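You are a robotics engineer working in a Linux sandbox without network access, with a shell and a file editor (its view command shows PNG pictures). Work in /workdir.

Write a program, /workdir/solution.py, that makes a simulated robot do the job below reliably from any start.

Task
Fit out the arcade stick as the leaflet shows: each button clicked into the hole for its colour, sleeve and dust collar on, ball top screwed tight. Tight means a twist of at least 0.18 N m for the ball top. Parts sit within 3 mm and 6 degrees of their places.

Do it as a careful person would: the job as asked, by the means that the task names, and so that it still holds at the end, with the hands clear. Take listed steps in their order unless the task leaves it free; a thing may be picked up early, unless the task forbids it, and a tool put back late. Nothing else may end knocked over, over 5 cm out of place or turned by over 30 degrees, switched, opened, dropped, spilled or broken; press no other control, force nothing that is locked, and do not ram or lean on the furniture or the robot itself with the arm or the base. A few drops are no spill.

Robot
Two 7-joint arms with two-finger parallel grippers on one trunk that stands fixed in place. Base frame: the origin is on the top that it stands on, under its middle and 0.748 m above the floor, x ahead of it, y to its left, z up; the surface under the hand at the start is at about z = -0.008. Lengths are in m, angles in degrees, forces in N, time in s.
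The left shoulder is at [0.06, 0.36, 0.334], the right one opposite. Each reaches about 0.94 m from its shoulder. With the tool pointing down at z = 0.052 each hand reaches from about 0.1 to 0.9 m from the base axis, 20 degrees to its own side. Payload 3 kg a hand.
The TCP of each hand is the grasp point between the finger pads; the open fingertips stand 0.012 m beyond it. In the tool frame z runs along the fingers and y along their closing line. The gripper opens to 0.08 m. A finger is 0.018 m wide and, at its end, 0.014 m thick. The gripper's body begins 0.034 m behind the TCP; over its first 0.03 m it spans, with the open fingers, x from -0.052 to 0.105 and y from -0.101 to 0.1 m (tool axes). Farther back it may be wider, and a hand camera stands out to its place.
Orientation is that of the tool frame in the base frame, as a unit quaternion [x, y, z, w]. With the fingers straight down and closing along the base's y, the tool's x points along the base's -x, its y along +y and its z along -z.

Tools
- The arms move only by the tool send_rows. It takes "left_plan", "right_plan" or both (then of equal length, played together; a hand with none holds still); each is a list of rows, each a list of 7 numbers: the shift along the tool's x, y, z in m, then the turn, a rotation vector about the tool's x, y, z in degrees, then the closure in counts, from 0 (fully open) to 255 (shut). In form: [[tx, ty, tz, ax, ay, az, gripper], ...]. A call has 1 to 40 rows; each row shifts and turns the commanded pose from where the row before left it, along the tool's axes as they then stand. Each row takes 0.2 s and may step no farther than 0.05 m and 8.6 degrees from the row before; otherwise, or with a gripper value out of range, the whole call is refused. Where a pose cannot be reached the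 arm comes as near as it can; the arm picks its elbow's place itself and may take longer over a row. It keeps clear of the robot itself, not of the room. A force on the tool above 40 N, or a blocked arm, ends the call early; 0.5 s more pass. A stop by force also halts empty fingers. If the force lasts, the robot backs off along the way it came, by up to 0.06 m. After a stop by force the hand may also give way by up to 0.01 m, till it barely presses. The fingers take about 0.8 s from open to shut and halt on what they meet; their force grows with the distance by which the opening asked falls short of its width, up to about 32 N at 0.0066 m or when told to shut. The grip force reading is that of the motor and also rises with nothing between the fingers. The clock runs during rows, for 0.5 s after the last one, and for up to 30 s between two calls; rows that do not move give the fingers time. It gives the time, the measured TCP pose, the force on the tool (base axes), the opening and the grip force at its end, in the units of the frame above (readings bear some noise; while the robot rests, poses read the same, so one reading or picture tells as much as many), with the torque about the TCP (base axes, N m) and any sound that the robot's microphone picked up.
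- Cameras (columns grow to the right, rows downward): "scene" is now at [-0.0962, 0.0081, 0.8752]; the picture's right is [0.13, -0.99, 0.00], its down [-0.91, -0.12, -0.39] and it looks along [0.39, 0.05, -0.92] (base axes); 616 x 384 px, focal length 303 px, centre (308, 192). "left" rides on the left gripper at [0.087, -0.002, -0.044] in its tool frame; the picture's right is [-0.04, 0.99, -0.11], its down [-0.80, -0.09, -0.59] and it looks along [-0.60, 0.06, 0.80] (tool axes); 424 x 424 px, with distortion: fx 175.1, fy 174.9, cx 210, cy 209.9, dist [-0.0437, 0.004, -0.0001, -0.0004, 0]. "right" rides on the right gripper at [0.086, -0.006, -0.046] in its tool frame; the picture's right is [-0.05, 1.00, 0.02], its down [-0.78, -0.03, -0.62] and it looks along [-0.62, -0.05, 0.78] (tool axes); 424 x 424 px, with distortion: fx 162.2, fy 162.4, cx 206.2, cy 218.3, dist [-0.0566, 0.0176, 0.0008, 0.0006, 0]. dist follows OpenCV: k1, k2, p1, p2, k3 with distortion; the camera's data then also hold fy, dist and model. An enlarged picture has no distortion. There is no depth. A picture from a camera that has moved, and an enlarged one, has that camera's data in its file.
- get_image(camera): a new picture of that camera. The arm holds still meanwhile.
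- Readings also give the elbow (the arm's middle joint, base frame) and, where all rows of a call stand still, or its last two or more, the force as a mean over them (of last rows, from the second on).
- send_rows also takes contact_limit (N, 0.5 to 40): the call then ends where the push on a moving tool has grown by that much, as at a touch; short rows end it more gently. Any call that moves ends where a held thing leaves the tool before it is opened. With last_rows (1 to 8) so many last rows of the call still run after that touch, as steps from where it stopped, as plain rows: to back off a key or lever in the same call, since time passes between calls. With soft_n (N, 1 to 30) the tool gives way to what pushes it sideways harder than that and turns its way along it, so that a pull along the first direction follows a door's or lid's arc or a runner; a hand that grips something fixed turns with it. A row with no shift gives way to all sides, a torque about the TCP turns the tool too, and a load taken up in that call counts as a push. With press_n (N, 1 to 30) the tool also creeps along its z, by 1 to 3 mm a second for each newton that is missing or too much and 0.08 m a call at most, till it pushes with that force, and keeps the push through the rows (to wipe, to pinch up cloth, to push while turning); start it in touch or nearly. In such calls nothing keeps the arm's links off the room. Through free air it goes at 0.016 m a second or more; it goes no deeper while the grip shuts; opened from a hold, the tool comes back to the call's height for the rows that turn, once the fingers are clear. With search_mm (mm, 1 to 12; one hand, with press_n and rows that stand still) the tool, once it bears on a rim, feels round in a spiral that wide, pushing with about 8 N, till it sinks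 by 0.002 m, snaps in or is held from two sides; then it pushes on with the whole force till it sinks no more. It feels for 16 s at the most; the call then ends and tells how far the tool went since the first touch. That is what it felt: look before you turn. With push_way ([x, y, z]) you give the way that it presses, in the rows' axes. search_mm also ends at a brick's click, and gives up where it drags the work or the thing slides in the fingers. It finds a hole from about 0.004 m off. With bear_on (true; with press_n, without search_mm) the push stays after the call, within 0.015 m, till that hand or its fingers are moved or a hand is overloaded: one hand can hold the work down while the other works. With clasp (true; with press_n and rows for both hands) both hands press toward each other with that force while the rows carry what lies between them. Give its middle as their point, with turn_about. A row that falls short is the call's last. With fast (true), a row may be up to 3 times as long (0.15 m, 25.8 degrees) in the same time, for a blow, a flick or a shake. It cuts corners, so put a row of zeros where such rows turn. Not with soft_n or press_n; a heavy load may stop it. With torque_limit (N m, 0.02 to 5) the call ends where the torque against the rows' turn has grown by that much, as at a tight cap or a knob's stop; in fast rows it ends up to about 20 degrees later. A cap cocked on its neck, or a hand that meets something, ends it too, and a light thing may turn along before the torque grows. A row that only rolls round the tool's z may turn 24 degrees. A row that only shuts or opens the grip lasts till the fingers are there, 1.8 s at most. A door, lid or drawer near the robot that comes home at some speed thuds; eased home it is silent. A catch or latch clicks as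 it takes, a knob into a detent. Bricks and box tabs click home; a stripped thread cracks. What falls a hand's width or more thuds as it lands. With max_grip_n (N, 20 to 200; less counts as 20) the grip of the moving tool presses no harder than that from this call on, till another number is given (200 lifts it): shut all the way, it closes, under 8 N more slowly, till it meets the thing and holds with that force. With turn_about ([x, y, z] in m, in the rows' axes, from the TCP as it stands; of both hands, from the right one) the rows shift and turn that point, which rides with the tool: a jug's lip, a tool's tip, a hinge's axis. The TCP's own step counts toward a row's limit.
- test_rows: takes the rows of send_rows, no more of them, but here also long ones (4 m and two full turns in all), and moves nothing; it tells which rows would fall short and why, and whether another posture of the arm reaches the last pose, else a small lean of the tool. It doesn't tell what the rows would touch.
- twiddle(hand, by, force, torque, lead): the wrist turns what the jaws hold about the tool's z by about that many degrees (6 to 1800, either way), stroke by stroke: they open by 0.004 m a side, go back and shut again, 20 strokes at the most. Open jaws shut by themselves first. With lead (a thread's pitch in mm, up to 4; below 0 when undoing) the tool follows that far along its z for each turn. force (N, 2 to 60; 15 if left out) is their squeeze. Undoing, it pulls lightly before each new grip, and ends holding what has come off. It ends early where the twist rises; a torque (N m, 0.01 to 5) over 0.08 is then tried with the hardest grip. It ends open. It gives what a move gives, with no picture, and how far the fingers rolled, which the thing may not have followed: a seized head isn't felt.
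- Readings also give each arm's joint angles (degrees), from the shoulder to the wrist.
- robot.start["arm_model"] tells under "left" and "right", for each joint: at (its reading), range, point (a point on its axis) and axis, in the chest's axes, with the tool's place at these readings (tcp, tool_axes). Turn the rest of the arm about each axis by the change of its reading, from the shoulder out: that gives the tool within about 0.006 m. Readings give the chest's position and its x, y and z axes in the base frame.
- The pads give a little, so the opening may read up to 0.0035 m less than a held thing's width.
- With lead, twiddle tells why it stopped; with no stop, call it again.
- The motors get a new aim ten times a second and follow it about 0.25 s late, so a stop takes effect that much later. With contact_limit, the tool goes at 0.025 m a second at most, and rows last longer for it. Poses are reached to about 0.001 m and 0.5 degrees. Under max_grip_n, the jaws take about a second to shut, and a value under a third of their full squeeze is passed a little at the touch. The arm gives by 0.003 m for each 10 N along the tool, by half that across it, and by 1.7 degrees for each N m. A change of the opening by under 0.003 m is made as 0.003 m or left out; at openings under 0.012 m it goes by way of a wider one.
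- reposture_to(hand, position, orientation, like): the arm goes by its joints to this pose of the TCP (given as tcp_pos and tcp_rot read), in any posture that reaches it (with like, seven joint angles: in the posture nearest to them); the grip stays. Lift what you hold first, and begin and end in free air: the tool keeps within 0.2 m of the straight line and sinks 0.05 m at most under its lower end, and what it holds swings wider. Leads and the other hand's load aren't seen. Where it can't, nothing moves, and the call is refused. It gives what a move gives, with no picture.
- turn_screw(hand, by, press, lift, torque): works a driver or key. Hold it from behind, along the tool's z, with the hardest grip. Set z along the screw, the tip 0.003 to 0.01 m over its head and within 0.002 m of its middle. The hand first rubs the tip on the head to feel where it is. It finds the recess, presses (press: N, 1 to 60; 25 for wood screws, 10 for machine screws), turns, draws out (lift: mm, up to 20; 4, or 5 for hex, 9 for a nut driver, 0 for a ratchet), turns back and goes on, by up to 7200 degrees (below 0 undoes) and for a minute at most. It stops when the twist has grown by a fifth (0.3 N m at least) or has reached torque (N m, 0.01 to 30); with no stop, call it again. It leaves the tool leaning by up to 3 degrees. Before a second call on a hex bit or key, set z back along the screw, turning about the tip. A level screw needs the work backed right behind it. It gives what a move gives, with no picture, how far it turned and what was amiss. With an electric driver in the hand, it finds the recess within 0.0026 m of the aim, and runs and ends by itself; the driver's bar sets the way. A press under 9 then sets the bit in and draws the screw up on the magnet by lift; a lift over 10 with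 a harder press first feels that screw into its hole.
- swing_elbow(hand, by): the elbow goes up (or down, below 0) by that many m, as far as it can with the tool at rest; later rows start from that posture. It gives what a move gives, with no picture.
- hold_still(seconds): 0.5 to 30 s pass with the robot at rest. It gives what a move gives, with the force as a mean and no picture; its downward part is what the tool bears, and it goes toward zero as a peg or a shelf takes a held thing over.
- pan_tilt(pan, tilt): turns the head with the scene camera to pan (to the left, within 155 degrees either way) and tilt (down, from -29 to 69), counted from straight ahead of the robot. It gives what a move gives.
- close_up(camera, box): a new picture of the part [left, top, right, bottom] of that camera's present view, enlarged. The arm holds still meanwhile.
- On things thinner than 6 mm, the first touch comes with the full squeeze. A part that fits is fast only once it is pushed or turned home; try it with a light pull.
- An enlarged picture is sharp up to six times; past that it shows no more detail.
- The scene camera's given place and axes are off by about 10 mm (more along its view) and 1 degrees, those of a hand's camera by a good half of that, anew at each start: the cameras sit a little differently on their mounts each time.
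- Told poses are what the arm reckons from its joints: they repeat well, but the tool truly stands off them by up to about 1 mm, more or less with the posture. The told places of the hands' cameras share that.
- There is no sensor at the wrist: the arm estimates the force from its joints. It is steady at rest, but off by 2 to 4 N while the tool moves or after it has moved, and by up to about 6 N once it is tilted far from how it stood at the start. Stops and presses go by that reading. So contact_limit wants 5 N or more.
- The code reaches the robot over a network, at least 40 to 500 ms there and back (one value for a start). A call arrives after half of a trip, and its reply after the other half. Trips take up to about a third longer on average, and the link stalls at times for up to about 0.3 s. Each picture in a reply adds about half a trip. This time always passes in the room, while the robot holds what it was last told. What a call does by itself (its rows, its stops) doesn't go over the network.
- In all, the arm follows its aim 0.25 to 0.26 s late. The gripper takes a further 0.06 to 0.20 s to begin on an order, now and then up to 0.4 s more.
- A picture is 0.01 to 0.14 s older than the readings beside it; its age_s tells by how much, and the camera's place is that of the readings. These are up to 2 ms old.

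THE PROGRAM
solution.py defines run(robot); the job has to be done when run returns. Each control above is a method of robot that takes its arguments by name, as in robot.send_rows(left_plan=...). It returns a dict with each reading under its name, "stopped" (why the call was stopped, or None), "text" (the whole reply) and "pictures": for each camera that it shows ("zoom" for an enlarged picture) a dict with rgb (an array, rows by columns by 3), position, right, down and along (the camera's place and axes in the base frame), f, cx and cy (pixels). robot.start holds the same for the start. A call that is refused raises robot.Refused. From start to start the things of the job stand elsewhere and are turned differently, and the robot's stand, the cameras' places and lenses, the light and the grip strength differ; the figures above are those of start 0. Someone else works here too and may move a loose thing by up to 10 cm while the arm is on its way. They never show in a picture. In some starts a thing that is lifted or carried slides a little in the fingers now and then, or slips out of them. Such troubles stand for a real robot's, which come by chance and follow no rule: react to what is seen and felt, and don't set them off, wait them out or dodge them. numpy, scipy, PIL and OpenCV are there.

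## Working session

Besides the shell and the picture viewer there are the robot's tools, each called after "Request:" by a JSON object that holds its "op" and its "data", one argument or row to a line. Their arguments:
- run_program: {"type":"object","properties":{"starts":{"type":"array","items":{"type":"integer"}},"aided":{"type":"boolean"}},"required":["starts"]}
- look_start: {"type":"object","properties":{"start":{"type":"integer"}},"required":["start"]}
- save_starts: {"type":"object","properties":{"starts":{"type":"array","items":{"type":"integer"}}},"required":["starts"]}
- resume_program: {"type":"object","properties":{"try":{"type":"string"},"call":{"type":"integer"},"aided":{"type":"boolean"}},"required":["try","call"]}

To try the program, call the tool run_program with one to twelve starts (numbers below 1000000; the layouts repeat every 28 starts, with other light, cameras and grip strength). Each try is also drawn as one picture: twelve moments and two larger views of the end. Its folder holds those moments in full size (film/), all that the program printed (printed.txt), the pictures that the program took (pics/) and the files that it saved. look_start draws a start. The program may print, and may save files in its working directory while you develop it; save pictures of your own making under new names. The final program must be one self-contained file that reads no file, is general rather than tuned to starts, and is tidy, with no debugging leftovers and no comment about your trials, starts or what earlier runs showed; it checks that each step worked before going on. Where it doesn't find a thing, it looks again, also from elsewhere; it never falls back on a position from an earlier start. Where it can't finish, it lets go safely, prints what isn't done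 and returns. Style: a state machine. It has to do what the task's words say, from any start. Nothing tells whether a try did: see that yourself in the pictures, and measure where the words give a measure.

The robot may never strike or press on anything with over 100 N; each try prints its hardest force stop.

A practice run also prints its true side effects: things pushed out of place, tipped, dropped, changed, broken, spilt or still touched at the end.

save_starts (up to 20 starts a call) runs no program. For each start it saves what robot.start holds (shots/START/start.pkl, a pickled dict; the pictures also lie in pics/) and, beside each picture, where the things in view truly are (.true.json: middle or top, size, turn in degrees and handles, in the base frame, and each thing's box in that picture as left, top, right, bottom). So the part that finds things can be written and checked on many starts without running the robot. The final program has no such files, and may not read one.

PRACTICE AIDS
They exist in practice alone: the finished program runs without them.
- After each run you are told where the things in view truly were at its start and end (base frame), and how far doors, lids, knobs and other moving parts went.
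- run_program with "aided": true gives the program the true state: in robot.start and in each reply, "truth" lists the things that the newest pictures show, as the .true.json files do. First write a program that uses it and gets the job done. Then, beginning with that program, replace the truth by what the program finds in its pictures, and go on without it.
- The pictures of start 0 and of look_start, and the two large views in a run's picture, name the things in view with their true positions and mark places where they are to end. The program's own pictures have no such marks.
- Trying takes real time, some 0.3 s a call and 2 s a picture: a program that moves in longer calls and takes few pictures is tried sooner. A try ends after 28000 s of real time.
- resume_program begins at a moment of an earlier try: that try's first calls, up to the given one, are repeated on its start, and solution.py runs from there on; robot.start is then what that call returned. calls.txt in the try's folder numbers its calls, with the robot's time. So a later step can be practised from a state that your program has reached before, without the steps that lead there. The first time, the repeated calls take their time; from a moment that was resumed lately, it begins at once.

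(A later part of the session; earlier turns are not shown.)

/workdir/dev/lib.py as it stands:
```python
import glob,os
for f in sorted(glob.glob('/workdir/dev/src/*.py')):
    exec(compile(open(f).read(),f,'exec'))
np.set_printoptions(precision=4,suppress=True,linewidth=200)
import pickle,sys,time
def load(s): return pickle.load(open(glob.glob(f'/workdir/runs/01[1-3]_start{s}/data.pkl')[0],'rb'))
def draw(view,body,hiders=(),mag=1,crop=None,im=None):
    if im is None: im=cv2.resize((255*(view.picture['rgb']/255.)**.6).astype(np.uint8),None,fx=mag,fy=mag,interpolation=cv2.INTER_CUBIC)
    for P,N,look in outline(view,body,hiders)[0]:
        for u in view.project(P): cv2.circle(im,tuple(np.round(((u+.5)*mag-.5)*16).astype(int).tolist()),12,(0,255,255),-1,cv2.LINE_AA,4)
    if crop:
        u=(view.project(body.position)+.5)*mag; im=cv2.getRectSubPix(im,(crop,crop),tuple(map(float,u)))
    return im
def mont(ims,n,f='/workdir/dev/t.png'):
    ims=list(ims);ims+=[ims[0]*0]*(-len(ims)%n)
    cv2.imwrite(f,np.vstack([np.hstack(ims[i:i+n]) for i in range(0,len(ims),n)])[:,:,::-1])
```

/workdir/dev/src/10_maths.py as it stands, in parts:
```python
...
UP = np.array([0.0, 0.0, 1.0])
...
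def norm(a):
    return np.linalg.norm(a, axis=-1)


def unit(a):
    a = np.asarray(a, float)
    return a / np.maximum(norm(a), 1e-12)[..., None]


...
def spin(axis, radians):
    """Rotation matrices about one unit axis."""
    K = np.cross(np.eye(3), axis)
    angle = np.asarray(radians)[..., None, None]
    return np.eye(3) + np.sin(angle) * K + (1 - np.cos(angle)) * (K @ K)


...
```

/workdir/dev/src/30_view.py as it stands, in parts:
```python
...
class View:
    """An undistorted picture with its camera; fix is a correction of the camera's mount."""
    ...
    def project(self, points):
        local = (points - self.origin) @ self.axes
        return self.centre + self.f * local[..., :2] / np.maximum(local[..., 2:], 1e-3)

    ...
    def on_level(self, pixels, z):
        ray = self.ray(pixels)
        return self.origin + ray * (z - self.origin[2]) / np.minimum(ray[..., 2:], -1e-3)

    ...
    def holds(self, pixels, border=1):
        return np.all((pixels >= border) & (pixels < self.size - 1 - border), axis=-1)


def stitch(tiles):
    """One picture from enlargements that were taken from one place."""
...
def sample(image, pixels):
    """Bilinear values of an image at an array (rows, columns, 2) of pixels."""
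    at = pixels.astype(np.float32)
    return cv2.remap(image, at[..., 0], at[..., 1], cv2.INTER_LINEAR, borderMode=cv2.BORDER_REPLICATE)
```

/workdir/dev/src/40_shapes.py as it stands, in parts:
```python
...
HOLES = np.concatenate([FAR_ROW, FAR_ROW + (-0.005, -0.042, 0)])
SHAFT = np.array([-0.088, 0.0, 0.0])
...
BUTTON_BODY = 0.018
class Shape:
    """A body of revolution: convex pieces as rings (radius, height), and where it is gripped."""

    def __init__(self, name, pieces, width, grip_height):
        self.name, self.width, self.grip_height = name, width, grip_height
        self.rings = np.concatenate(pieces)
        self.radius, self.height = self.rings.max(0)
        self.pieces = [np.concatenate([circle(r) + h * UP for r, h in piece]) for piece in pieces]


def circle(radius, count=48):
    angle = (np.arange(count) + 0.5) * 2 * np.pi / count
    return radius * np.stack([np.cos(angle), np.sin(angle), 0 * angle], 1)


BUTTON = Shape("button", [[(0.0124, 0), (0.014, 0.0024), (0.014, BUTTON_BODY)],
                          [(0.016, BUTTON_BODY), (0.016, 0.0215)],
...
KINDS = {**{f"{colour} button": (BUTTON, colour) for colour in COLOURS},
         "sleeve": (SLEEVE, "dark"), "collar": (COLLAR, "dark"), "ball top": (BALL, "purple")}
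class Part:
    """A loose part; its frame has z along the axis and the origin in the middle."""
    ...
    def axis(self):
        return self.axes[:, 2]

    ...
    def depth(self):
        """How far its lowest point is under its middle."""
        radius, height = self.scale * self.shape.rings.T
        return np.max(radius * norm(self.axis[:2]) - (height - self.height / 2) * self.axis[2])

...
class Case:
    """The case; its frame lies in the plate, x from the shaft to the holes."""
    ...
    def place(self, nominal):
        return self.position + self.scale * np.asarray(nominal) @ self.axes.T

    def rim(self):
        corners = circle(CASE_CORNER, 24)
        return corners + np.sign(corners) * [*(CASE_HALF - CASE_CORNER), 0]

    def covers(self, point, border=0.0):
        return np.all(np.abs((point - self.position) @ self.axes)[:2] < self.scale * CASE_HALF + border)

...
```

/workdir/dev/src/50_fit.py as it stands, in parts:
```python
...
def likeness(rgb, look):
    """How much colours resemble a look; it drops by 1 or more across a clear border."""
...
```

```bash
cd /workdir/dev; cat > src/55_find.py <<'E'
# ---------------------------------------------------------------- finding things

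WORK_AREA = np.array([(-0.12, -0.48), (0.85, 0.85)])

CARD_LEAN = 30.0
CARD_HEIGHT = 0.718
CARD_BALL = (0.2941, 0.1537)
CARD_BUTTONS = [(0.3576, 0.1682), (0.3866, 0.1783), (0.4162, 0.1782), (0.4443, 0.17),
                (0.3539, 0.1365), (0.3829, 0.1467), (0.4125, 0.1466), (0.4409, 0.1382)]


class Map:
    """A view laid onto a level, one millimetre to the pixel."""

    def __init__(self, view, level, area=WORK_AREA):
        self.view, self.level, self.corner = view, level, area[0]
        x, y = np.meshgrid(*[np.arange(low, high, 0.001) for low, high in area.T])
        pixels = view.project(np.stack([x, y, np.full_like(x, level)], -1))
        self.seen = view.holds(pixels)
        self.rgb = sample(view.smooth, pixels)

    def pixels(self, points):
        return (points[..., :2] - self.corner) * 1000

    def points(self, pixels):
        return np.concatenate([self.corner + pixels / 1000, np.full_like(pixels[..., :1], self.level, float)], -1)

    def blobs(self, look, smallest, largest):
        """Middles of the patches of one look whose area is that of a disc between two diameters (mm)."""
        if look == "dark":
            grey = self.rgb.max(-1) + 4
            around = cv2.morphologyEx(grey, cv2.MORPH_CLOSE, np.ones((largest, largest), np.uint8))
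            masks = [grey < share * around for share in (0.3, 0.5, 0.75)]
        else:
            like = likeness(self.rgb, look)
            masks = [like > least for least in (1.5, 2.0, 1.1)]
        middles = []
        for mask in masks:
            mask = cv2.morphologyEx((mask & self.seen).astype(np.uint8), cv2.MORPH_OPEN, np.ones((3, 3), np.uint8))
            _, _, stats, centres = cv2.connectedComponentsWithStats(mask)
            for (_, _, width, height, area), centre in zip(stats[1:], centres[1:]):
                compact = max(width, height) < 3 * np.sqrt(area)
                fresh = all(norm(centre - other) > 5 for other in middles)
                if smallest < np.sqrt(area * 4 / np.pi) < largest and compact and fresh:
                    middles.append(centre)
        return self.points(np.reshape(middles, (-1, 2)))


def find_case(top, fitted):
    """The case, from the pattern of its holes and of the buttons in them; None if it isn't seen."""
    spots = np.concatenate([top.blobs(look, 22, 42) for look in {"dark", *fitted.values()}]) @ [1, 1j, 0]
    holes, cases = HOLES @ [1, 1j, 0], []
    for (a, b), index in itertools.product(itertools.permutations(spots, 2), range(4)):
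        turn = (b - a) / (holes[index + 4] - holes[index])
        if not 0.8 < abs(turn) < 1.25:
            continue
        line = turn, a - turn * holes[index]
        for tolerance in (0.009, 0.006):
            misses = np.abs(np.polyval(line, holes)[:, None] - spots)
            hit = misses.min(1) < tolerance
            if hit.sum() >= 4:
                line = np.polyfit(holes[hit], spots[misses.argmin(1)[hit]], 1)
        case = Case(np.array([line[1].real, line[1].imag, top.level]), spin(UP, np.angle(line[0])), abs(line[0]))
        case.fitted = fitted
        if hit.sum() >= 4 and all(norm(case.position - other.position) > 0.004 for _, other in cases):
            cases.append((hit.sum() - 100 * misses.min(1)[hit].mean(), case))
    cases = [fit(top.view, case, (0.01, 0.01, 0.01, 1, 1, 3), (0.004, 0.002, 0.0015))
             for _, case in sorted(cases, key=lambda pair: -pair[0])[:3]]
    return max((case for case in cases if case.score > 0.4), key=lambda case: case.score, default=None)


def find_leaflet(top):
    """The colours of the holes in the leaflet's view from above, and the card's foot, axes and width."""
    discs = [(middle, colour) for colour in COLOURS for middle in top.blobs(colour, 6, 15)]
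    pattern = np.array([CARD_BALL, *CARD_BUTTONS])

    def card(x):
        axes = spin(UP, x[2]) @ spin([0, 1, 0], np.radians(CARD_LEAN))
        return np.array([x[0], x[1], top.level]), axes, x[3]

    def printed(x):
        foot, axes, width = card(x)
        return top.view.on_level(top.view.project(foot + width * pattern @ [-axes[:, 1], axes[:, 2]]), top.level)

    for ball in top.blobs("purple", 6, 15):
        near = [disc for disc in discs if norm(disc[0] - ball - (0, -0.045, 0)) < 0.042]
        if len(near) < 8:
            continue
        middles = np.array([middle for middle, _ in near])
        x = least_squares(lambda x: np.ravel([printed(x)[0] - ball, printed(x)[1:].mean(0) - middles.mean(0)]),
                          [ball[0] - 0.07, ball[1] + 0.1, 0, 0.4]).x
        match = norm(printed(x)[1:, None] - middles).argmin(1)
        best = least_squares(lambda x: np.ravel(printed(x) - [ball, *middles[match]]), x)
        if len(set(match)) == 8 and np.abs(best.fun).max() < 0.0025:
            return [near[index][1] for index in match], card(best.x)
    return None
E
cat > t_find.py <<'E'
from lib import *
ims=[]
for s in [*range(12),12,14,19,21,22,23]:
    d=load(s);t0=time.time()
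    v=View(stitch(d['tiles']))
    top=Map(v,.045);c=find_case(top,{});t1=time.time()
    T=[t for t in d['truth'] if 'case' in t['name']][0]
    L=find_leaflet(Map(v,-.005))
    print(s,c and (c.position-[*T['centre'][:2],0],round(c.scale/(max(T['size'])/.29),3),round(np.degrees(np.arctan2(c.axes[1,0],c.axes[0,0]))-T['yaw'],1),round(c.score,2)),L and (''.join(x[0] for x in L[0]),L[1][0][:2],round(np.degrees(np.arctan2(L[1][1][1,0],L[1][1][0,0])),1),round(L[1][2],3)),round(t1-t0,1),round(time.time()-t1,1))
    if c and s in (0,23): ims.append(draw(v,c,mag=1.5,crop=720))
mont(ims,2)
E
python t_find.py 2>&1 | sed 's/np.float64//g;s/array//g'
```

```text
0 (([-0.002 ,  0.0011,  0.045 ]), (0.993), (1.1), (1.0)) ('byrgrgby', ([0.4621, 0.3225]), (3.4), (0.414)) 0.7 0.4
1 (([0.0049, 0.0095, 0.0438]), (1.016), (0.4), (0.98)) ('rygbgbry', ([0.5168, 0.2457]), (3.2), (0.415)) 0.6 0.4
2 (([-0.0213, -0.0089,  0.0488]), (0.98), (-1.4), (1.0)) ('rbgygyrb', ([0.4657, 0.1681]), (-4.3), (0.39)) 0.6 0.4
3 (([ 0.0035, -0.0008,  0.0451]), (1.017), (-0.6), (1.0)) ('rbgygyrb', ([0.5333, 0.0484]), (-2.0), (0.407)) 0.6 0.4
4 (([ 0.0255, -0.0083,  0.0434]), (0.996), (0.0), (0.98)) ('rbgygyrb', ([0.5775, 0.3676]), (-1.5), (0.392)) 0.6 0.5
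5 (([ 0.0038, -0.0027,  0.0444]), (0.992), (-2.2), (1.0)) ('rbgygyrb', ([0.5243, 0.1644]), (-16.0), (0.417)) 0.5 0.4
6 (([-0.0094, -0.0145,  0.044 ]), (1.001), (0.4), (1.0)) ('rygbgbry', ([0.4992, 0.2647]), (-4.8), (0.403)) 0.5 0.4
7 (([ 0.003 , -0.0047,  0.0444]), (1.009), (0.2), (0.95)) ('rygbgbry', ([0.5851, 0.2599]), (-7.8), (0.394)) 0.6 0.4
8 (([0.0124, 0.0119, 0.0443]), (1.038), (1.6), (0.97)) ('grybybgr', ([0.54  , 0.2669]), (-2.1), (0.414)) 0.6 0.4
9 (([-0.0063,  0.0081,  0.045 ]), (0.996), (-0.5), (1.0)) ('ybgrgryb', ([0.5239, 0.2813]), (-9.7), (0.408)) 0.6 0.5
10 (([0.0158, 0.0166, 0.0437]), (1.044), (0.2), (1.0)) ('ybgrgryb', ([0.4739, 0.3258]), (1.6), (0.428)) 0.6 0.4
11 (([ 0.0007, -0.0032,  0.0462]), (0.999), (-0.3), (1.0)) ('rbgygyrb', ([0.5358, 0.2475]), (2.7), (0.393)) 0.6 0.4
12 (([ 0.0279, -0.    ,  0.0364]), (1.026), (0.0), (1.0)) ('bgyryrbg', ([0.5341, 0.1948]), (1.1), (0.426)) 0.6 0.4
14 (([-0.001 , -0.0061,  0.0452]), (0.997), (0.2), (0.97)) ('grybybgr', ([0.5649, 0.1727]), (-7.3), (0.401)) 0.6 0.4
19 (([ 0.0243, -0.006 ,  0.0436]), (1.002), (0.3), (0.99)) ('rbgygyrb', ([0.5123, 0.3949]), (4.7), (0.415)) 0.6 0.4
21 (([-0.019 ,  0.0037,  0.0471]), (0.98), (0.7), (1.0)) ('bgyryrbg', ([0.5233, 0.1579]), (1.4), (0.399)) 0.6 0.4
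22 (([ 0.0098, -0.0042,  0.0409]), (0.994), (-0.9), (1.0)) ('rbgygyrb', ([0.5243, 0.1741]), (-9.0), (0.393)) 0.5 0.4
23 (([-0.0008, -0.013 ,  0.0465]), (0.991), (-0.5), (0.57)) ('grybybgr', ([0.5691, 0.3982]), (-4.8), (0.41)) 0.6 0.4
```

```bash
cd /workdir/dev; cat >> src/55_find.py <<'E'


def find_wall(top, card):
    """A point and the heading of the top's left edge, the line beyond the leaflet where it turns darker."""
    foot, axes, width = card
    corner = foot + axes[:, 1] * width / 2
    shade = np.log(cv2.blur(top.rgb, (9, 3)) + 4)
    step = shade[:-4] - shade[4:]
    sharp = np.clip(step.mean(-1) - cv2.blur(step.mean(-1), (1, 15)), -0.04, 0.04) * top.seen[4:]
    x, offsets = np.linspace(-0.02, 0.7, 120), np.arange(0.44, 0.84, 0.002)
    lines = []
    for slope in np.arange(-0.2, 0.2, 0.008):
        y = offsets[:, None] + slope * (x - 0.35)
        votes = sample(sharp, top.pixels(np.stack([np.broadcast_to(x, y.shape), y], -1))).mean(1)
        votes[offsets + slope * (corner[0] - 0.35) < corner[1]] = -1
        lines.append((votes.max(), offsets[votes.argmax()], slope))
    _, offset, slope = max(lines)
    return np.array([0.35, offset, top.level]), np.arctan(slope)


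def find_other_mat(top):
    """Outline (points in the base's x, y) of the green mat that another job lies on, or None."""
    rgb = cv2.blur(top.rgb, (5, 5))
    green = (likeness(rgb * 100 / np.median(rgb[top.seen], 0), "green") > 0.45) & top.seen
    green = cv2.morphologyEx(green.astype(np.uint8), cv2.MORPH_OPEN, np.ones((5, 5), np.uint8))
    patches = cv2.findContours(green, cv2.RETR_EXTERNAL, cv2.CHAIN_APPROX_SIMPLE)[0]
    patches = [patch for patch in patches if cv2.contourArea(patch) > 5000]
    return top.points(cv2.convexHull(np.concatenate(patches))[:, 0])[:, :2] if patches else None


def resting(kind, scale, view, pixel, level, tilt=0.0, heading=0.0):
    """A part that rests on a level and shows at a pixel."""
    part = Part(kind, scale, np.zeros(3), spin(UP, np.radians(heading)) @ spin([0, 1, 0], np.radians(tilt)))
    part.position = view.on_level(pixel, level + part.depth())
    return part


def recognise(kind, scale, view, pixel, level, hiders):
    """The way of resting on a level that explains the patch at a pixel best."""
    def attempt(tilt, heading):
        part = resting(kind, scale, view, pixel, level, tilt, heading)
        return fit(view, part, (0.01, 0.01, 0.0005, 0, 0, 30), (0.007, 0.004, 0.002, 0.001), hiders)

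    best = attempt(0, 0)
    if best.score < 0.85:
        for tilt in best.shape.rests:
            for heading in range(0, 360, 45 if tilt < 180 else 360):
                other = attempt(tilt, heading)
                other.score -= 0.05
                best = max(best, other, key=lambda part: part.score)
    return best


def find_parts(view, kinds, case, table, area=WORK_AREA, hiders=()):
    """Loose parts of these kinds on the top and on the case, the surest first."""
    top, parts = Map(view, table + 0.012, area), []
    taken = case.place([*HOLES, SHAFT])
    for kind in kinds:
        shape, look = KINDS[kind]
        for middle in top.blobs(look, int(1100 * shape.radius), int(2400 * shape.radius) + 16):
            pixel = view.project(middle)
            on_plate = resting(kind, case.scale, view, pixel, case.position[2]).position
            found = []
            if not case.covers(view.on_level(pixel, case.position[2])):
                found.append(recognise(kind, case.scale, view, pixel, table, [*hiders, case.place(case.rim())]))
            if case.covers(on_plate) and norm(taken - view.on_level(pixel, case.position[2])).min() > 0.008:
                found.append(recognise(kind, case.scale, view, pixel, case.position[2], hiders))
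            parts += [part for part in found if part.score > 0.5]
    unique = []
    for part in sorted(parts, key=lambda part: -part.score):
        if all(norm(np.cross(unit(part.position - view.origin), other.position - view.origin)) > 0.012
               for other in unique):
            unique.append(part)
    return unique
E
python - <<'E'
p='/workdir/dev/src/40_shapes.py';s=open(p).read()
s=s.replace('''    """A body of revolution: convex pieces as rings (radius, height), and where it is gripped."""

    def __init__(self, name, pieces, width, grip_height):
        self.name, self.width, self.grip_height = name, width, grip_height
''','''    """A body of revolution: convex pieces as rings (radius, height), its grip, the tilts it can rest at."""

    def __init__(self, pieces, width, grip_height, rests):
        self.width, self.grip_height, self.rests = width, grip_height, rests
''')
a=s.index('BUTTON = Shape');b=s.index('KINDS =')
s=s[:a]+'''BUTTON = Shape([[(0.0124, 0), (0.014, 0.0024), (0.014, BUTTON_BODY)],
                [(0.016, BUTTON_BODY), (0.016, 0.0215)],
                [(0.0115, 0.0215), (0.0115, 0.0258), (0.006, 0.027)]], 0.032, 0.0253, (83, 180))
SLEEVE = Shape([[(0.0065, 0), (0.0065, 0.0255)]], 0.013, 0.0235, (90,))
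COLLAR = Shape([[(0.018, 0), (0.018, 0.002)], [(0.0104, 0.002), (0.0104, 0.011)]], 0.0208, 0.016, (180,))
BALL = Shape([[(0.0168 * np.sin(a), 0.016 - 0.0168 * np.cos(a)) for a in np.linspace(0.31, 3.1, 24)]],
             0.0336, 0.018, ())
'''+s[b:]
open(p,'w').write(s)
E
cat > t_find.py <<'E'
from lib import *
ims=[]
for s in [*range(12),12,14,19,21,22,23]:
    d=load(s);t0=time.time()
    v=View(stitch(d['tiles']))
    c=find_case(Map(v,.045),{});z=c.position[2]-.05*c.scale
    top=Map(v,z);L=find_leaflet(top);t1=time.time()
    w,a=find_wall(top,L[1]);m=find_other_mat(top);t2=time.time()
    P=find_parts(v,KINDS,c,z)
    print(s,round(t2-t1,1),round(time.time()-t2,1),' '.join('%s%s%.2f'%(p.kind[:2],'/%d/'%p.tilt if p.tilt>1 else '',p.score)+('*' if cv2.pointPolygonTest(m.astype('f'),tuple(p.position[:2]),False)>0 else '') for p in P))
    im=(255*(top.rgb/255)**.7).astype(np.uint8).copy();I=lambda p:tuple(top.pixels(np.array(p)).astype(int).tolist())
    for x in np.arange(-.4,.4,.04): cv2.circle(im,I(w+x*np.array([np.cos(a),np.sin(a),0])),4,(255,0,0),-1)
    cv2.polylines(im,[top.pixels(m).astype(int)],True,(255,255,0),3)
    for p in P: cv2.circle(im,I(p.position),30,(255,0,255),3)
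    ims.append(cv2.resize(im[::-1,::-1].transpose(1,0,2),None,fx=.3,fy=.3,interpolation=cv2.INTER_AREA))
mont(ims,5)
E
python t_find.py 2>&1 | sed 's/np.float64//g;s/array//g'
```

```text
0 0.2 8.2 re1.00 re1.00 gr1.00 gr0.96 bl0.90 bl0.86 ba0.84 ye0.83 sl/90/0.82 sl0.80 ye0.80 sl0.78* sl0.76* sl0.76 sl0.72* sl0.71 co/180/0.70 sl/90/0.69 sl/90/0.67 sl/90/0.65 sl/90/0.65 sl/90/0.65 sl0.63* sl/90/0.62 sl/90/0.60 sl/90/0.60 sl/90/0.60 sl0.59 sl/90/0.58 sl/90/0.58 sl/90/0.58 co0.58 sl0.57 sl0.57 sl/90/0.56 sl/90/0.56 sl/90/0.56 sl/90/0.56 sl0.54 co0.54 co0.54* sl/90/0.54 sl/90/0.54 co/180/0.52 sl0.52* sl0.52 co/180/0.52 co0.52* sl/90/0.52 sl/90/0.52 sl/90/0.52* sl/90/0.52 sl/90/0.52 sl/90/0.52
1 0.2 7.0 bl1.00 sl1.00 co0.98 re0.96 bl0.94 re0.90 sl/90/0.86 gr0.85 ye0.84 ye0.80 ba0.80 sl0.80 sl/90/0.77 gr0.76 sl0.70* sl/90/0.70 sl0.68* sl0.66 sl/90/0.65 sl/90/0.65 sl/90/0.63* sl/90/0.63 sl/90/0.61 sl/90/0.61 sl/90/0.60 co0.60 sl/90/0.59 sl0.57 sl/90/0.56* sl/90/0.56 sl/90/0.56 sl/90/0.56 sl0.55* sl0.55 co0.55 sl/90/0.54* sl/90/0.54* sl/90/0.54 sl/90/0.54 sl/90/0.54 sl/90/0.54 sl0.52 sl/90/0.52* sl/90/0.52* sl/90/0.52 sl/90/0.52* sl/90/0.52 sl/90/0.52 sl/90/0.52 sl/90/0.52
2 0.2 6.3 sl1.00 sl0.98 re0.93 bl0.90 co0.90 gr0.86 bl0.85 gr0.83 sl/90/0.79 re0.78 ye0.78 ye0.73 sl/90/0.72 sl0.68 sl0.68 sl/90/0.68 sl/90/0.68 sl/90/0.67 sl0.67 sl/90/0.65 sl/90/0.65 ba0.65 sl0.64* sl0.64* sl/90/0.63 sl0.61* sl0.61 sl/90/0.61 sl/90/0.61 sl/90/0.61 sl/90/0.61 sl/90/0.59 sl0.57 sl/90/0.56 sl/90/0.56 sl/90/0.56 sl0.55 sl0.55 sl/90/0.54 sl/90/0.54 sl/90/0.54 sl/90/0.54 sl/90/0.54 sl/90/0.54 sl0.52 co0.52 sl/90/0.52 sl/90/0.52 sl/90/0.52
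3 0.2 5.3 ye1.00 sl1.00 bl0.92 ba0.90 co/179/0.86 gr0.80 re0.79 bl0.78 re0.77 gr0.73 ye/83/0.68 sl/90/0.63 sl0.62* sl0.62 sl0.61 sl/90/0.61 sl0.60 sl0.57 sl/90/0.57 sl/90/0.57 sl0.55* sl/90/0.55 co0.55* sl/90/0.55 sl/90/0.55 sl0.53 sl/90/0.52 sl/90/0.52 sl/90/0.52 sl0.51* sl0.51 sl/90/0.50*
4 0.2 9.3 ba0.94 bl0.90 ye0.88 gr0.86 ye0.85 re0.84 sl0.83 bl0.82 gr0.82 sl0.78 sl0.78 re0.76 sl/90/0.75 sl0.72 sl/90/0.71 sl0.70 sl/90/0.69 co/180/0.66 sl0.65 sl0.65 sl0.63 sl/90/0.62 sl/90/0.62 sl/90/0.60 sl/90/0.60 sl/90/0.60 sl/90/0.60 sl0.59 sl/90/0.58 sl/90/0.58 sl/90/0.58 sl0.57 sl0.57 sl/90/0.56 sl/90/0.56 sl/90/0.56 sl0.54 sl0.54 sl0.54 sl/90/0.54 sl/90/0.54 sl/90/0.54 sl/90/0.54 sl/90/0.54 sl/90/0.54 sl/90/0.54 co0.52 sl/90/0.52 sl/90/0.52 sl/90/0.52
Traceback (most recent call last):
  File "/workdir/dev/t_find.py", line 10, in <module>
    print(s,round(t2-t1,1),round(time.time()-t2,1),' '.join('%s%s%.2f'%(p.kind[:2],'/%d/'%p.tilt if p.tilt>1 else '',p.score)+('*' if cv2.pointPolygonTest(m.astype('f'),tuple(p.position[:2]),False)>0 else '') for p in P))
                                                   ~~~~~~~~^^^^^^^^^^^^^^^^^^^^^^^^^^^^^^^^^^^^^^^^^^^^^^^^^^^^^^^^^^^^^^^^^^^^^^^^^^^^^^^^^^^^^^^^^^^^^^^^^^^^^^^^^^^^^^^^^^^^^^^^^^^^^^^^^^^^^^^^^^^^^^^^^^^^^^^^^^^^^^^^^
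  File "/workdir/dev/t_find.py", line 10, in <genexpr>
    print(s,round(t2-t1,1),round(time.time()-t2,1),' '.join('%s%s%.2f'%(p.kind[:2],'/%d/'%p.tilt if p.tilt>1 else '',p.score)+('*' if cv2.pointPolygonTest(m.astype('f'),tuple(p.position[:2]),False)>0 else '') for p in P))
                                                                                                                                                           ^^^^^^^^
AttributeError: 'NoneType' object has no attribute 'astype'
```

View /workdir/dev/t.png

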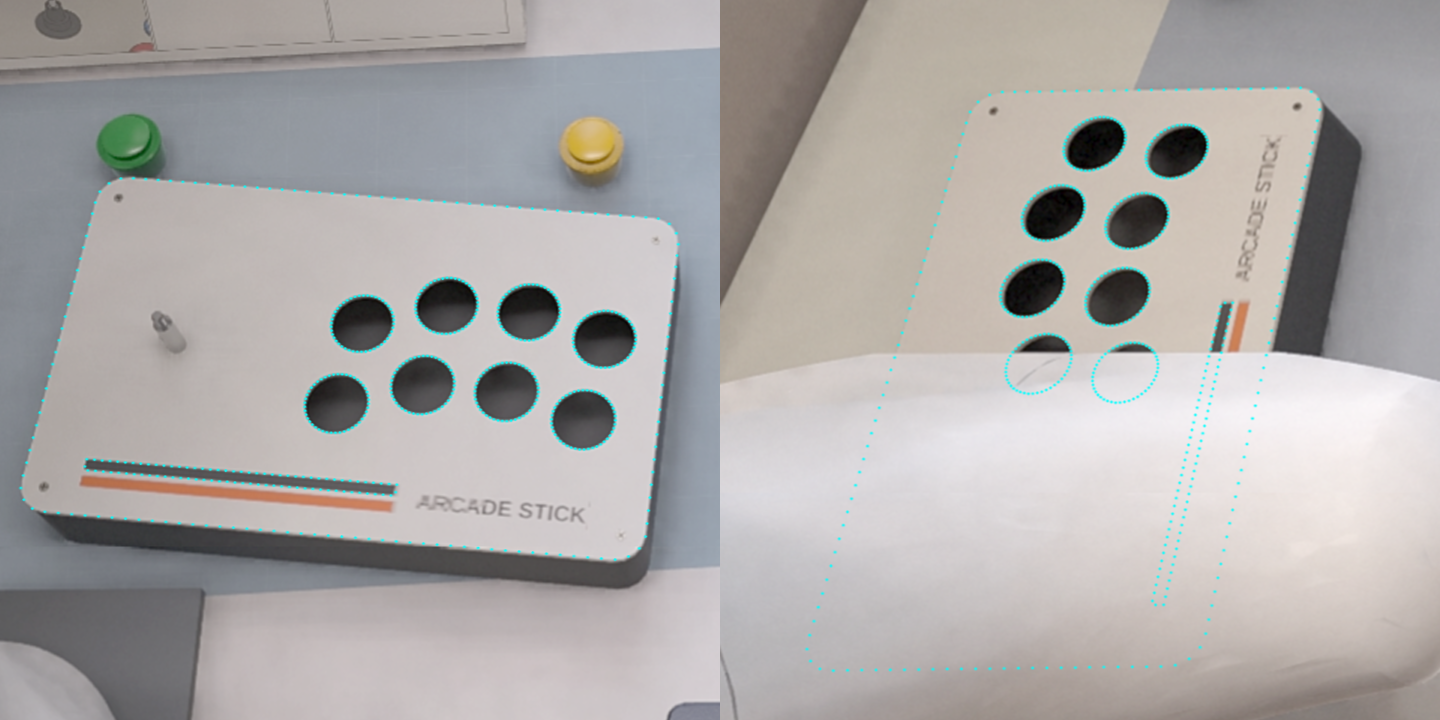

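```bash
cd /workdir/dev; cat > t2.py <<'E'
from lib import *
ims=[]
for s in [0,2,3,4]:
    d=load(s);v=View(stitch(d['tiles']))
    c=find_case(Map(v,.045),{});z=c.position[2]-.05*c.scale
    P=find_parts(v,KINDS,c,z)
    for k in KINDS:
        for p in [p for p in P if p.kind==k][:1]:
            im=draw(v,p,mag=3.5)
            cv2.putText(im:=cv2.getRectSubPix(im,(220,220),tuple((v.project(p.position)*3.5).tolist())),'%.2f'%p.score,(2,16),0,.6,(255,255,255),1);ims.append(im)
mont(ims,7)
E
python t2.py
```

```text
(no output)
```

View /workdir/dev/t.png

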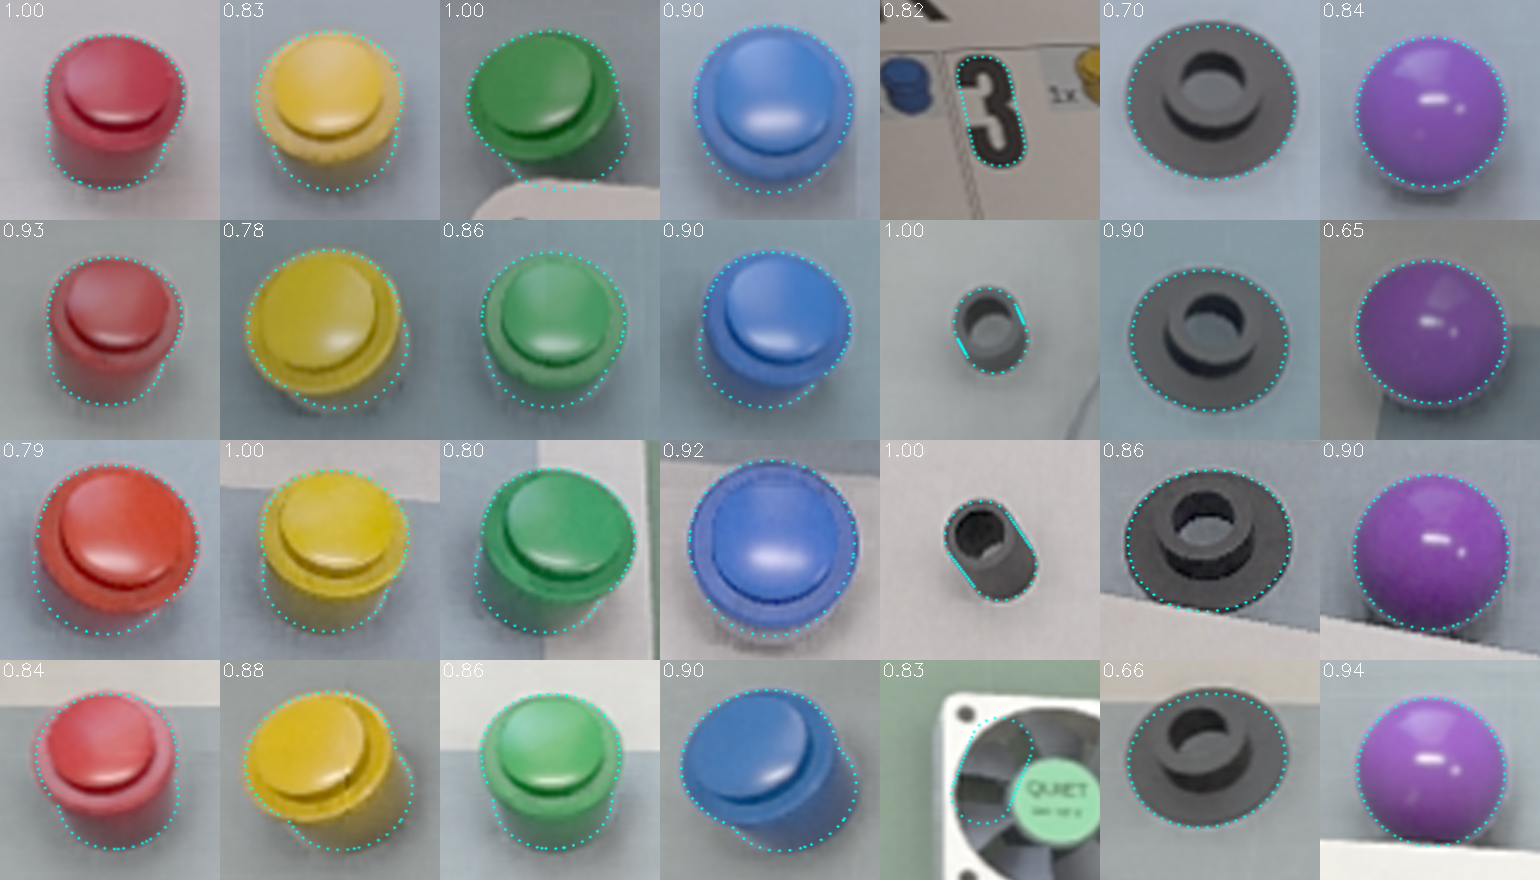

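```bash
cd /workdir/dev; cat > t3.py <<'E'
import json,numpy as np
np.set_printoptions(precision=2,suppress=True,linewidth=200)
S={}
for s in range(28):
    th={}
    for c in ['scene','left','right']:
        for t in json.load(open(f'/workdir/shots/{s}/pics/000_{c}.true.json'))['things']: th[t['name']]=t
    k=th['arcade stick case']['size'][0]/.29
    for n in ('dust collar','shaft sleeve','ball top','red arcade button','arcade stick case'):
        if n in th: S.setdefault(n,[]).append(np.array(th[n]['size'])/k*1e3)
for n,v in S.items(): print(n,len(v),np.mean(v,0),np.std(v,0))
E
python t3.py; cat > t2.py <<'E'
from lib import *
d=pickle.load(open('/workdir/runs/006_start3/data.pkl','rb'));x=pickle.load(open('ba3.pkl','rb'))
k=1.0525;z=.04+x[12]-.05*k;ims=[]
for n,kind in (('blue arcade button','blue button'),('shaft sleeve','sleeve'),('dust collar','collar')):
    (p,R),pic=d[n+' pre'];v=View(pic,x[:6])
    a=recognise(kind,k,v,v.project(v.on_level(v.size/2,z+.01)),z,[])
    top=Map(v,z+.012,np.array([p[:2]-.06,p[:2]+.06]));m=top.blobs(KINDS[kind][1],8,60);m=m[norm(m[:,:2]-p[:2]).argmin()]
    a=recognise(kind,k,v,v.project(m),z,[]);b=fit(v,a,(.01,.01,.01,0,0,0),(.002,.001,.001))
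    print(kind,a.foot,a.score,b.foot,b.score,z);ims.append(draw(v,a,mag=2.5,crop=480))
    (p,R),pic=d[n+' own'];v=View(pic,x[:6])
    a=Part(kind,k,p+UP*(a.height/2-k*a.shape.grip_height));a=fit(v,a,(.003,.002,.003,1,5,0),(.005,.003,.002,.001,.001),frame=R)
    print(' own',(a.foot-p)@R,a.axis@R,a.score);ims.append(draw(v,a,mag=2,crop=480))
mont(ims,3)
E
python t2.py
```

```text
dust collar 28 [38.06 36.13 11.09] [0.28 0.25 0.33]
ball top 28 [34.95 33.52 32.81] [0.31 0.28 0.3 ]
red arcade button 28 [33.2  33.2  27.44] [0.28 0.28 0.3 ]
arcade stick case 28 [290.   176.01  84.  ] [0.   0.36 0.31]
shaft sleeve 11 [13.6  12.95 25.63] [0.25 0.28 0.22]
blue button [ 0.3069  0.2643 -0.0053] 0.6491228070175439 [ 0.3067  0.2661 -0.0026] 0.9827586206896551 -0.005924424177538801
 own [ 0.0034 -0.0001  0.0276] [-0.0342 -0.0085 -0.9994] 0.7205882352941176Traceback (most recent call last):
  File "/workdir/dev/t2.py", line 7, in <module>
    top=Map(v,z+.012,np.array([p[:2]-.06,p[:2]+.06]));m=top.blobs(KINDS[kind][1],8,60);m=m[norm(m[:,:2]-p[:2]).argmin()]
                                                                                           ~~~~~~~~~~~~~~~~~~~~~~~~~~^^
ValueError: attempt to get argmin of an empty sequence
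```

View /workdir/dev/t.png

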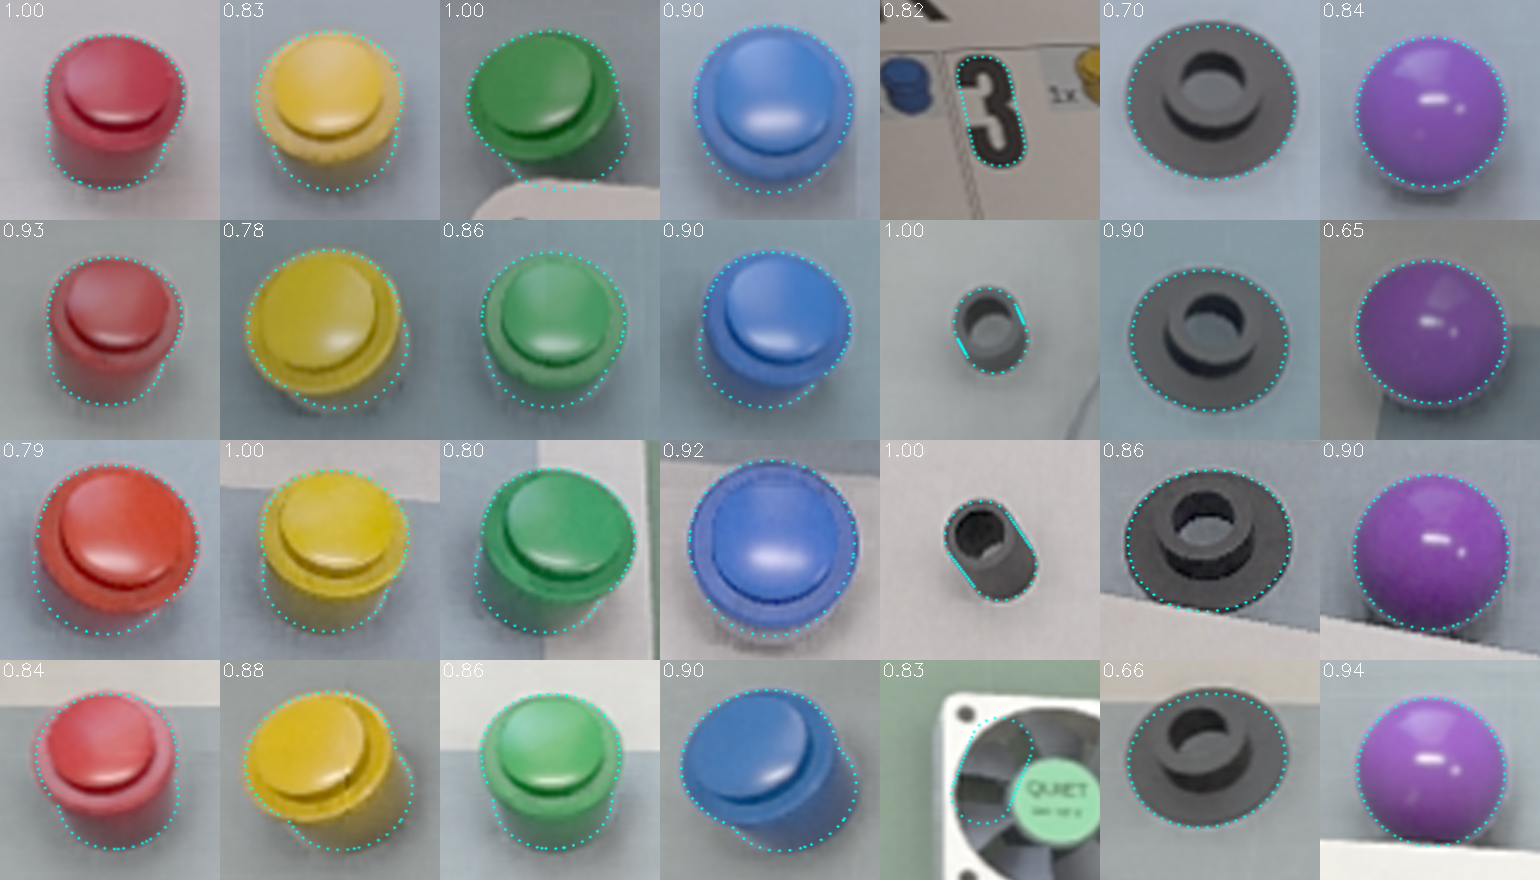

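```bash
cd /workdir/dev; python - <<'E'
p='/workdir/dev/src/40_shapes.py';s=open(p).read()
a=s.index('BUTTON = Shape');b=s.index('KINDS =')
s=s[:a]+'''BUTTON = Shape([[(0.0129, 0), (0.0145, 0.0024), (0.0145, BUTTON_BODY)],
                [(0.0166, BUTTON_BODY), (0.0166, 0.021)],
                [(0.012, 0.021), (0.012, 0.0258), (0.006, 0.0272)]], 0.0332, 0.0253, (83, 180))
SLEEVE = Shape([[(0.0068, 0), (0.0068, 0.0256)]], 0.0136, 0.0235, (90,))
COLLAR = Shape([[(0.019, 0), (0.019, 0.002)], [(0.0108, 0.002), (0.0108, 0.011)]], 0.0216, 0.016, (180,))
BALL = Shape([[(0.0175 * np.sin(a), 0.0153 - 0.0175 * np.cos(a)) for a in np.linspace(0.507, 3.1, 24)]],
             0.035, 0.018, ())
'''+s[b:]
open(p,'w').write(s)
E
cat >> lib.py <<'E'
import json
def pic(path):
    j=json.load(open(path+'.json'));j={k:(np.array(v) if isinstance(v,list) else v) for k,v in j.items()};j['rgb']=cv2.imread(path+'.png')[:,:,::-1].copy();return j
E
cat ../runs/008_start3/pics/083_zoom.json | tr -d ' \n' | cut -c1-500; echo
cat > t2.py <<'E'
from lib import *
d=pickle.load(open('/workdir/runs/006_start3/data.pkl','rb'));x=pickle.load(open('ba3.pkl','rb'))
k=1.0525;z=.04+x[12]-.05*k;ims=[]
for n,kind in (('blue arcade button','blue button'),('shaft sleeve','sleeve'),('dust collar','collar')):
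    (p,R),pc=d[n+' pre'];v=View(pc,x[:6])
    a=Part(kind,k,[*p[:2],z]);a.position[2]+=a.height/2
    a=fit(v,a,(.01,.01,.0001,0,0,0),(.007,.004,.002,.001));b=fit(v,a,(.01,.01,.01,0,0,0),(.002,.001,.001))
    print(kind,a.foot,a.score,b.foot,b.score,z);ims.append(draw(v,a,mag=2.5,crop=480))
    (p,R),pc=d[n+' own'];v=View(pc,x[:6])
    a=Part(kind,k,p+UP*(a.height/2-k*a.shape.grip_height));a=fit(v,a,(.003,.002,.003,1,5,0),(.005,.003,.002,.001,.001),frame=R)
    print(' own',(a.foot-p)@R,a.axis@R,a.score);ims.append(draw(v,a,mag=2,crop=480))
    (p,R),pc=d[n];v=View(pc,x[6:12]);a=fit(v,a,(.002,.002,.002,1,5,0),(.005,.003,.002,.001,.001),frame=R)
    print(' side',(a.foot-p)@R,a.axis@R,a.score);ims.append(draw(v,a,mag=2.5,crop=480))
mont(ims,3)
E
python t2.py
```

```text
{"position":[0.2727,0.0853,0.1488],"right":[-0.8168,0.5736,-0.0624],"down":[0.431,0.6786,0.5947],"along":[0.3836,0.4589,-0.8015],"f":412.3,"cx":241.5,"cy":66.3,"age_s":0.016}

blue button [ 0.307   0.2626 -0.0059] 0.7966101694915254 [ 0.3069  0.2644 -0.0044] 0.9661016949152542 -0.005924424177538801
 own [ 0.0013 -0.      0.0288] [ 0.0073 -0.0064 -1.    ] 0.6865671641791045
 side [-0.002   0.0011  0.0295] [-0.0352 -0.0179 -0.9992] 0.7142857142857143
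sleeve [ 0.2953  0.2561 -0.0059] 0.0 [ 0.2953  0.2561 -0.0059] 0.0 -0.005924424177538801
 own [-0.0011 -0.0005  0.0206] [ 0.0139 -0.0043 -0.9999] 0.14893617021276595
 side [-0.0015 -0.002   0.0224] [ 0.0096 -0.0069 -0.9999] 0.3829787234042553
collar [ 0.47    0.1324 -0.0059] 0.6909090909090909 [ 0.4704  0.1324 -0.0064] 0.6727272727272727 -0.005924424177538801
 own [-0.0007 -0.0007  0.0178] [ 0.0045 -0.0005 -1.    ] 0.711864406779661
 side [-0.0002 -0.0007  0.0174] [-0.001   0.0191 -0.9998] 0.855072463768116
```

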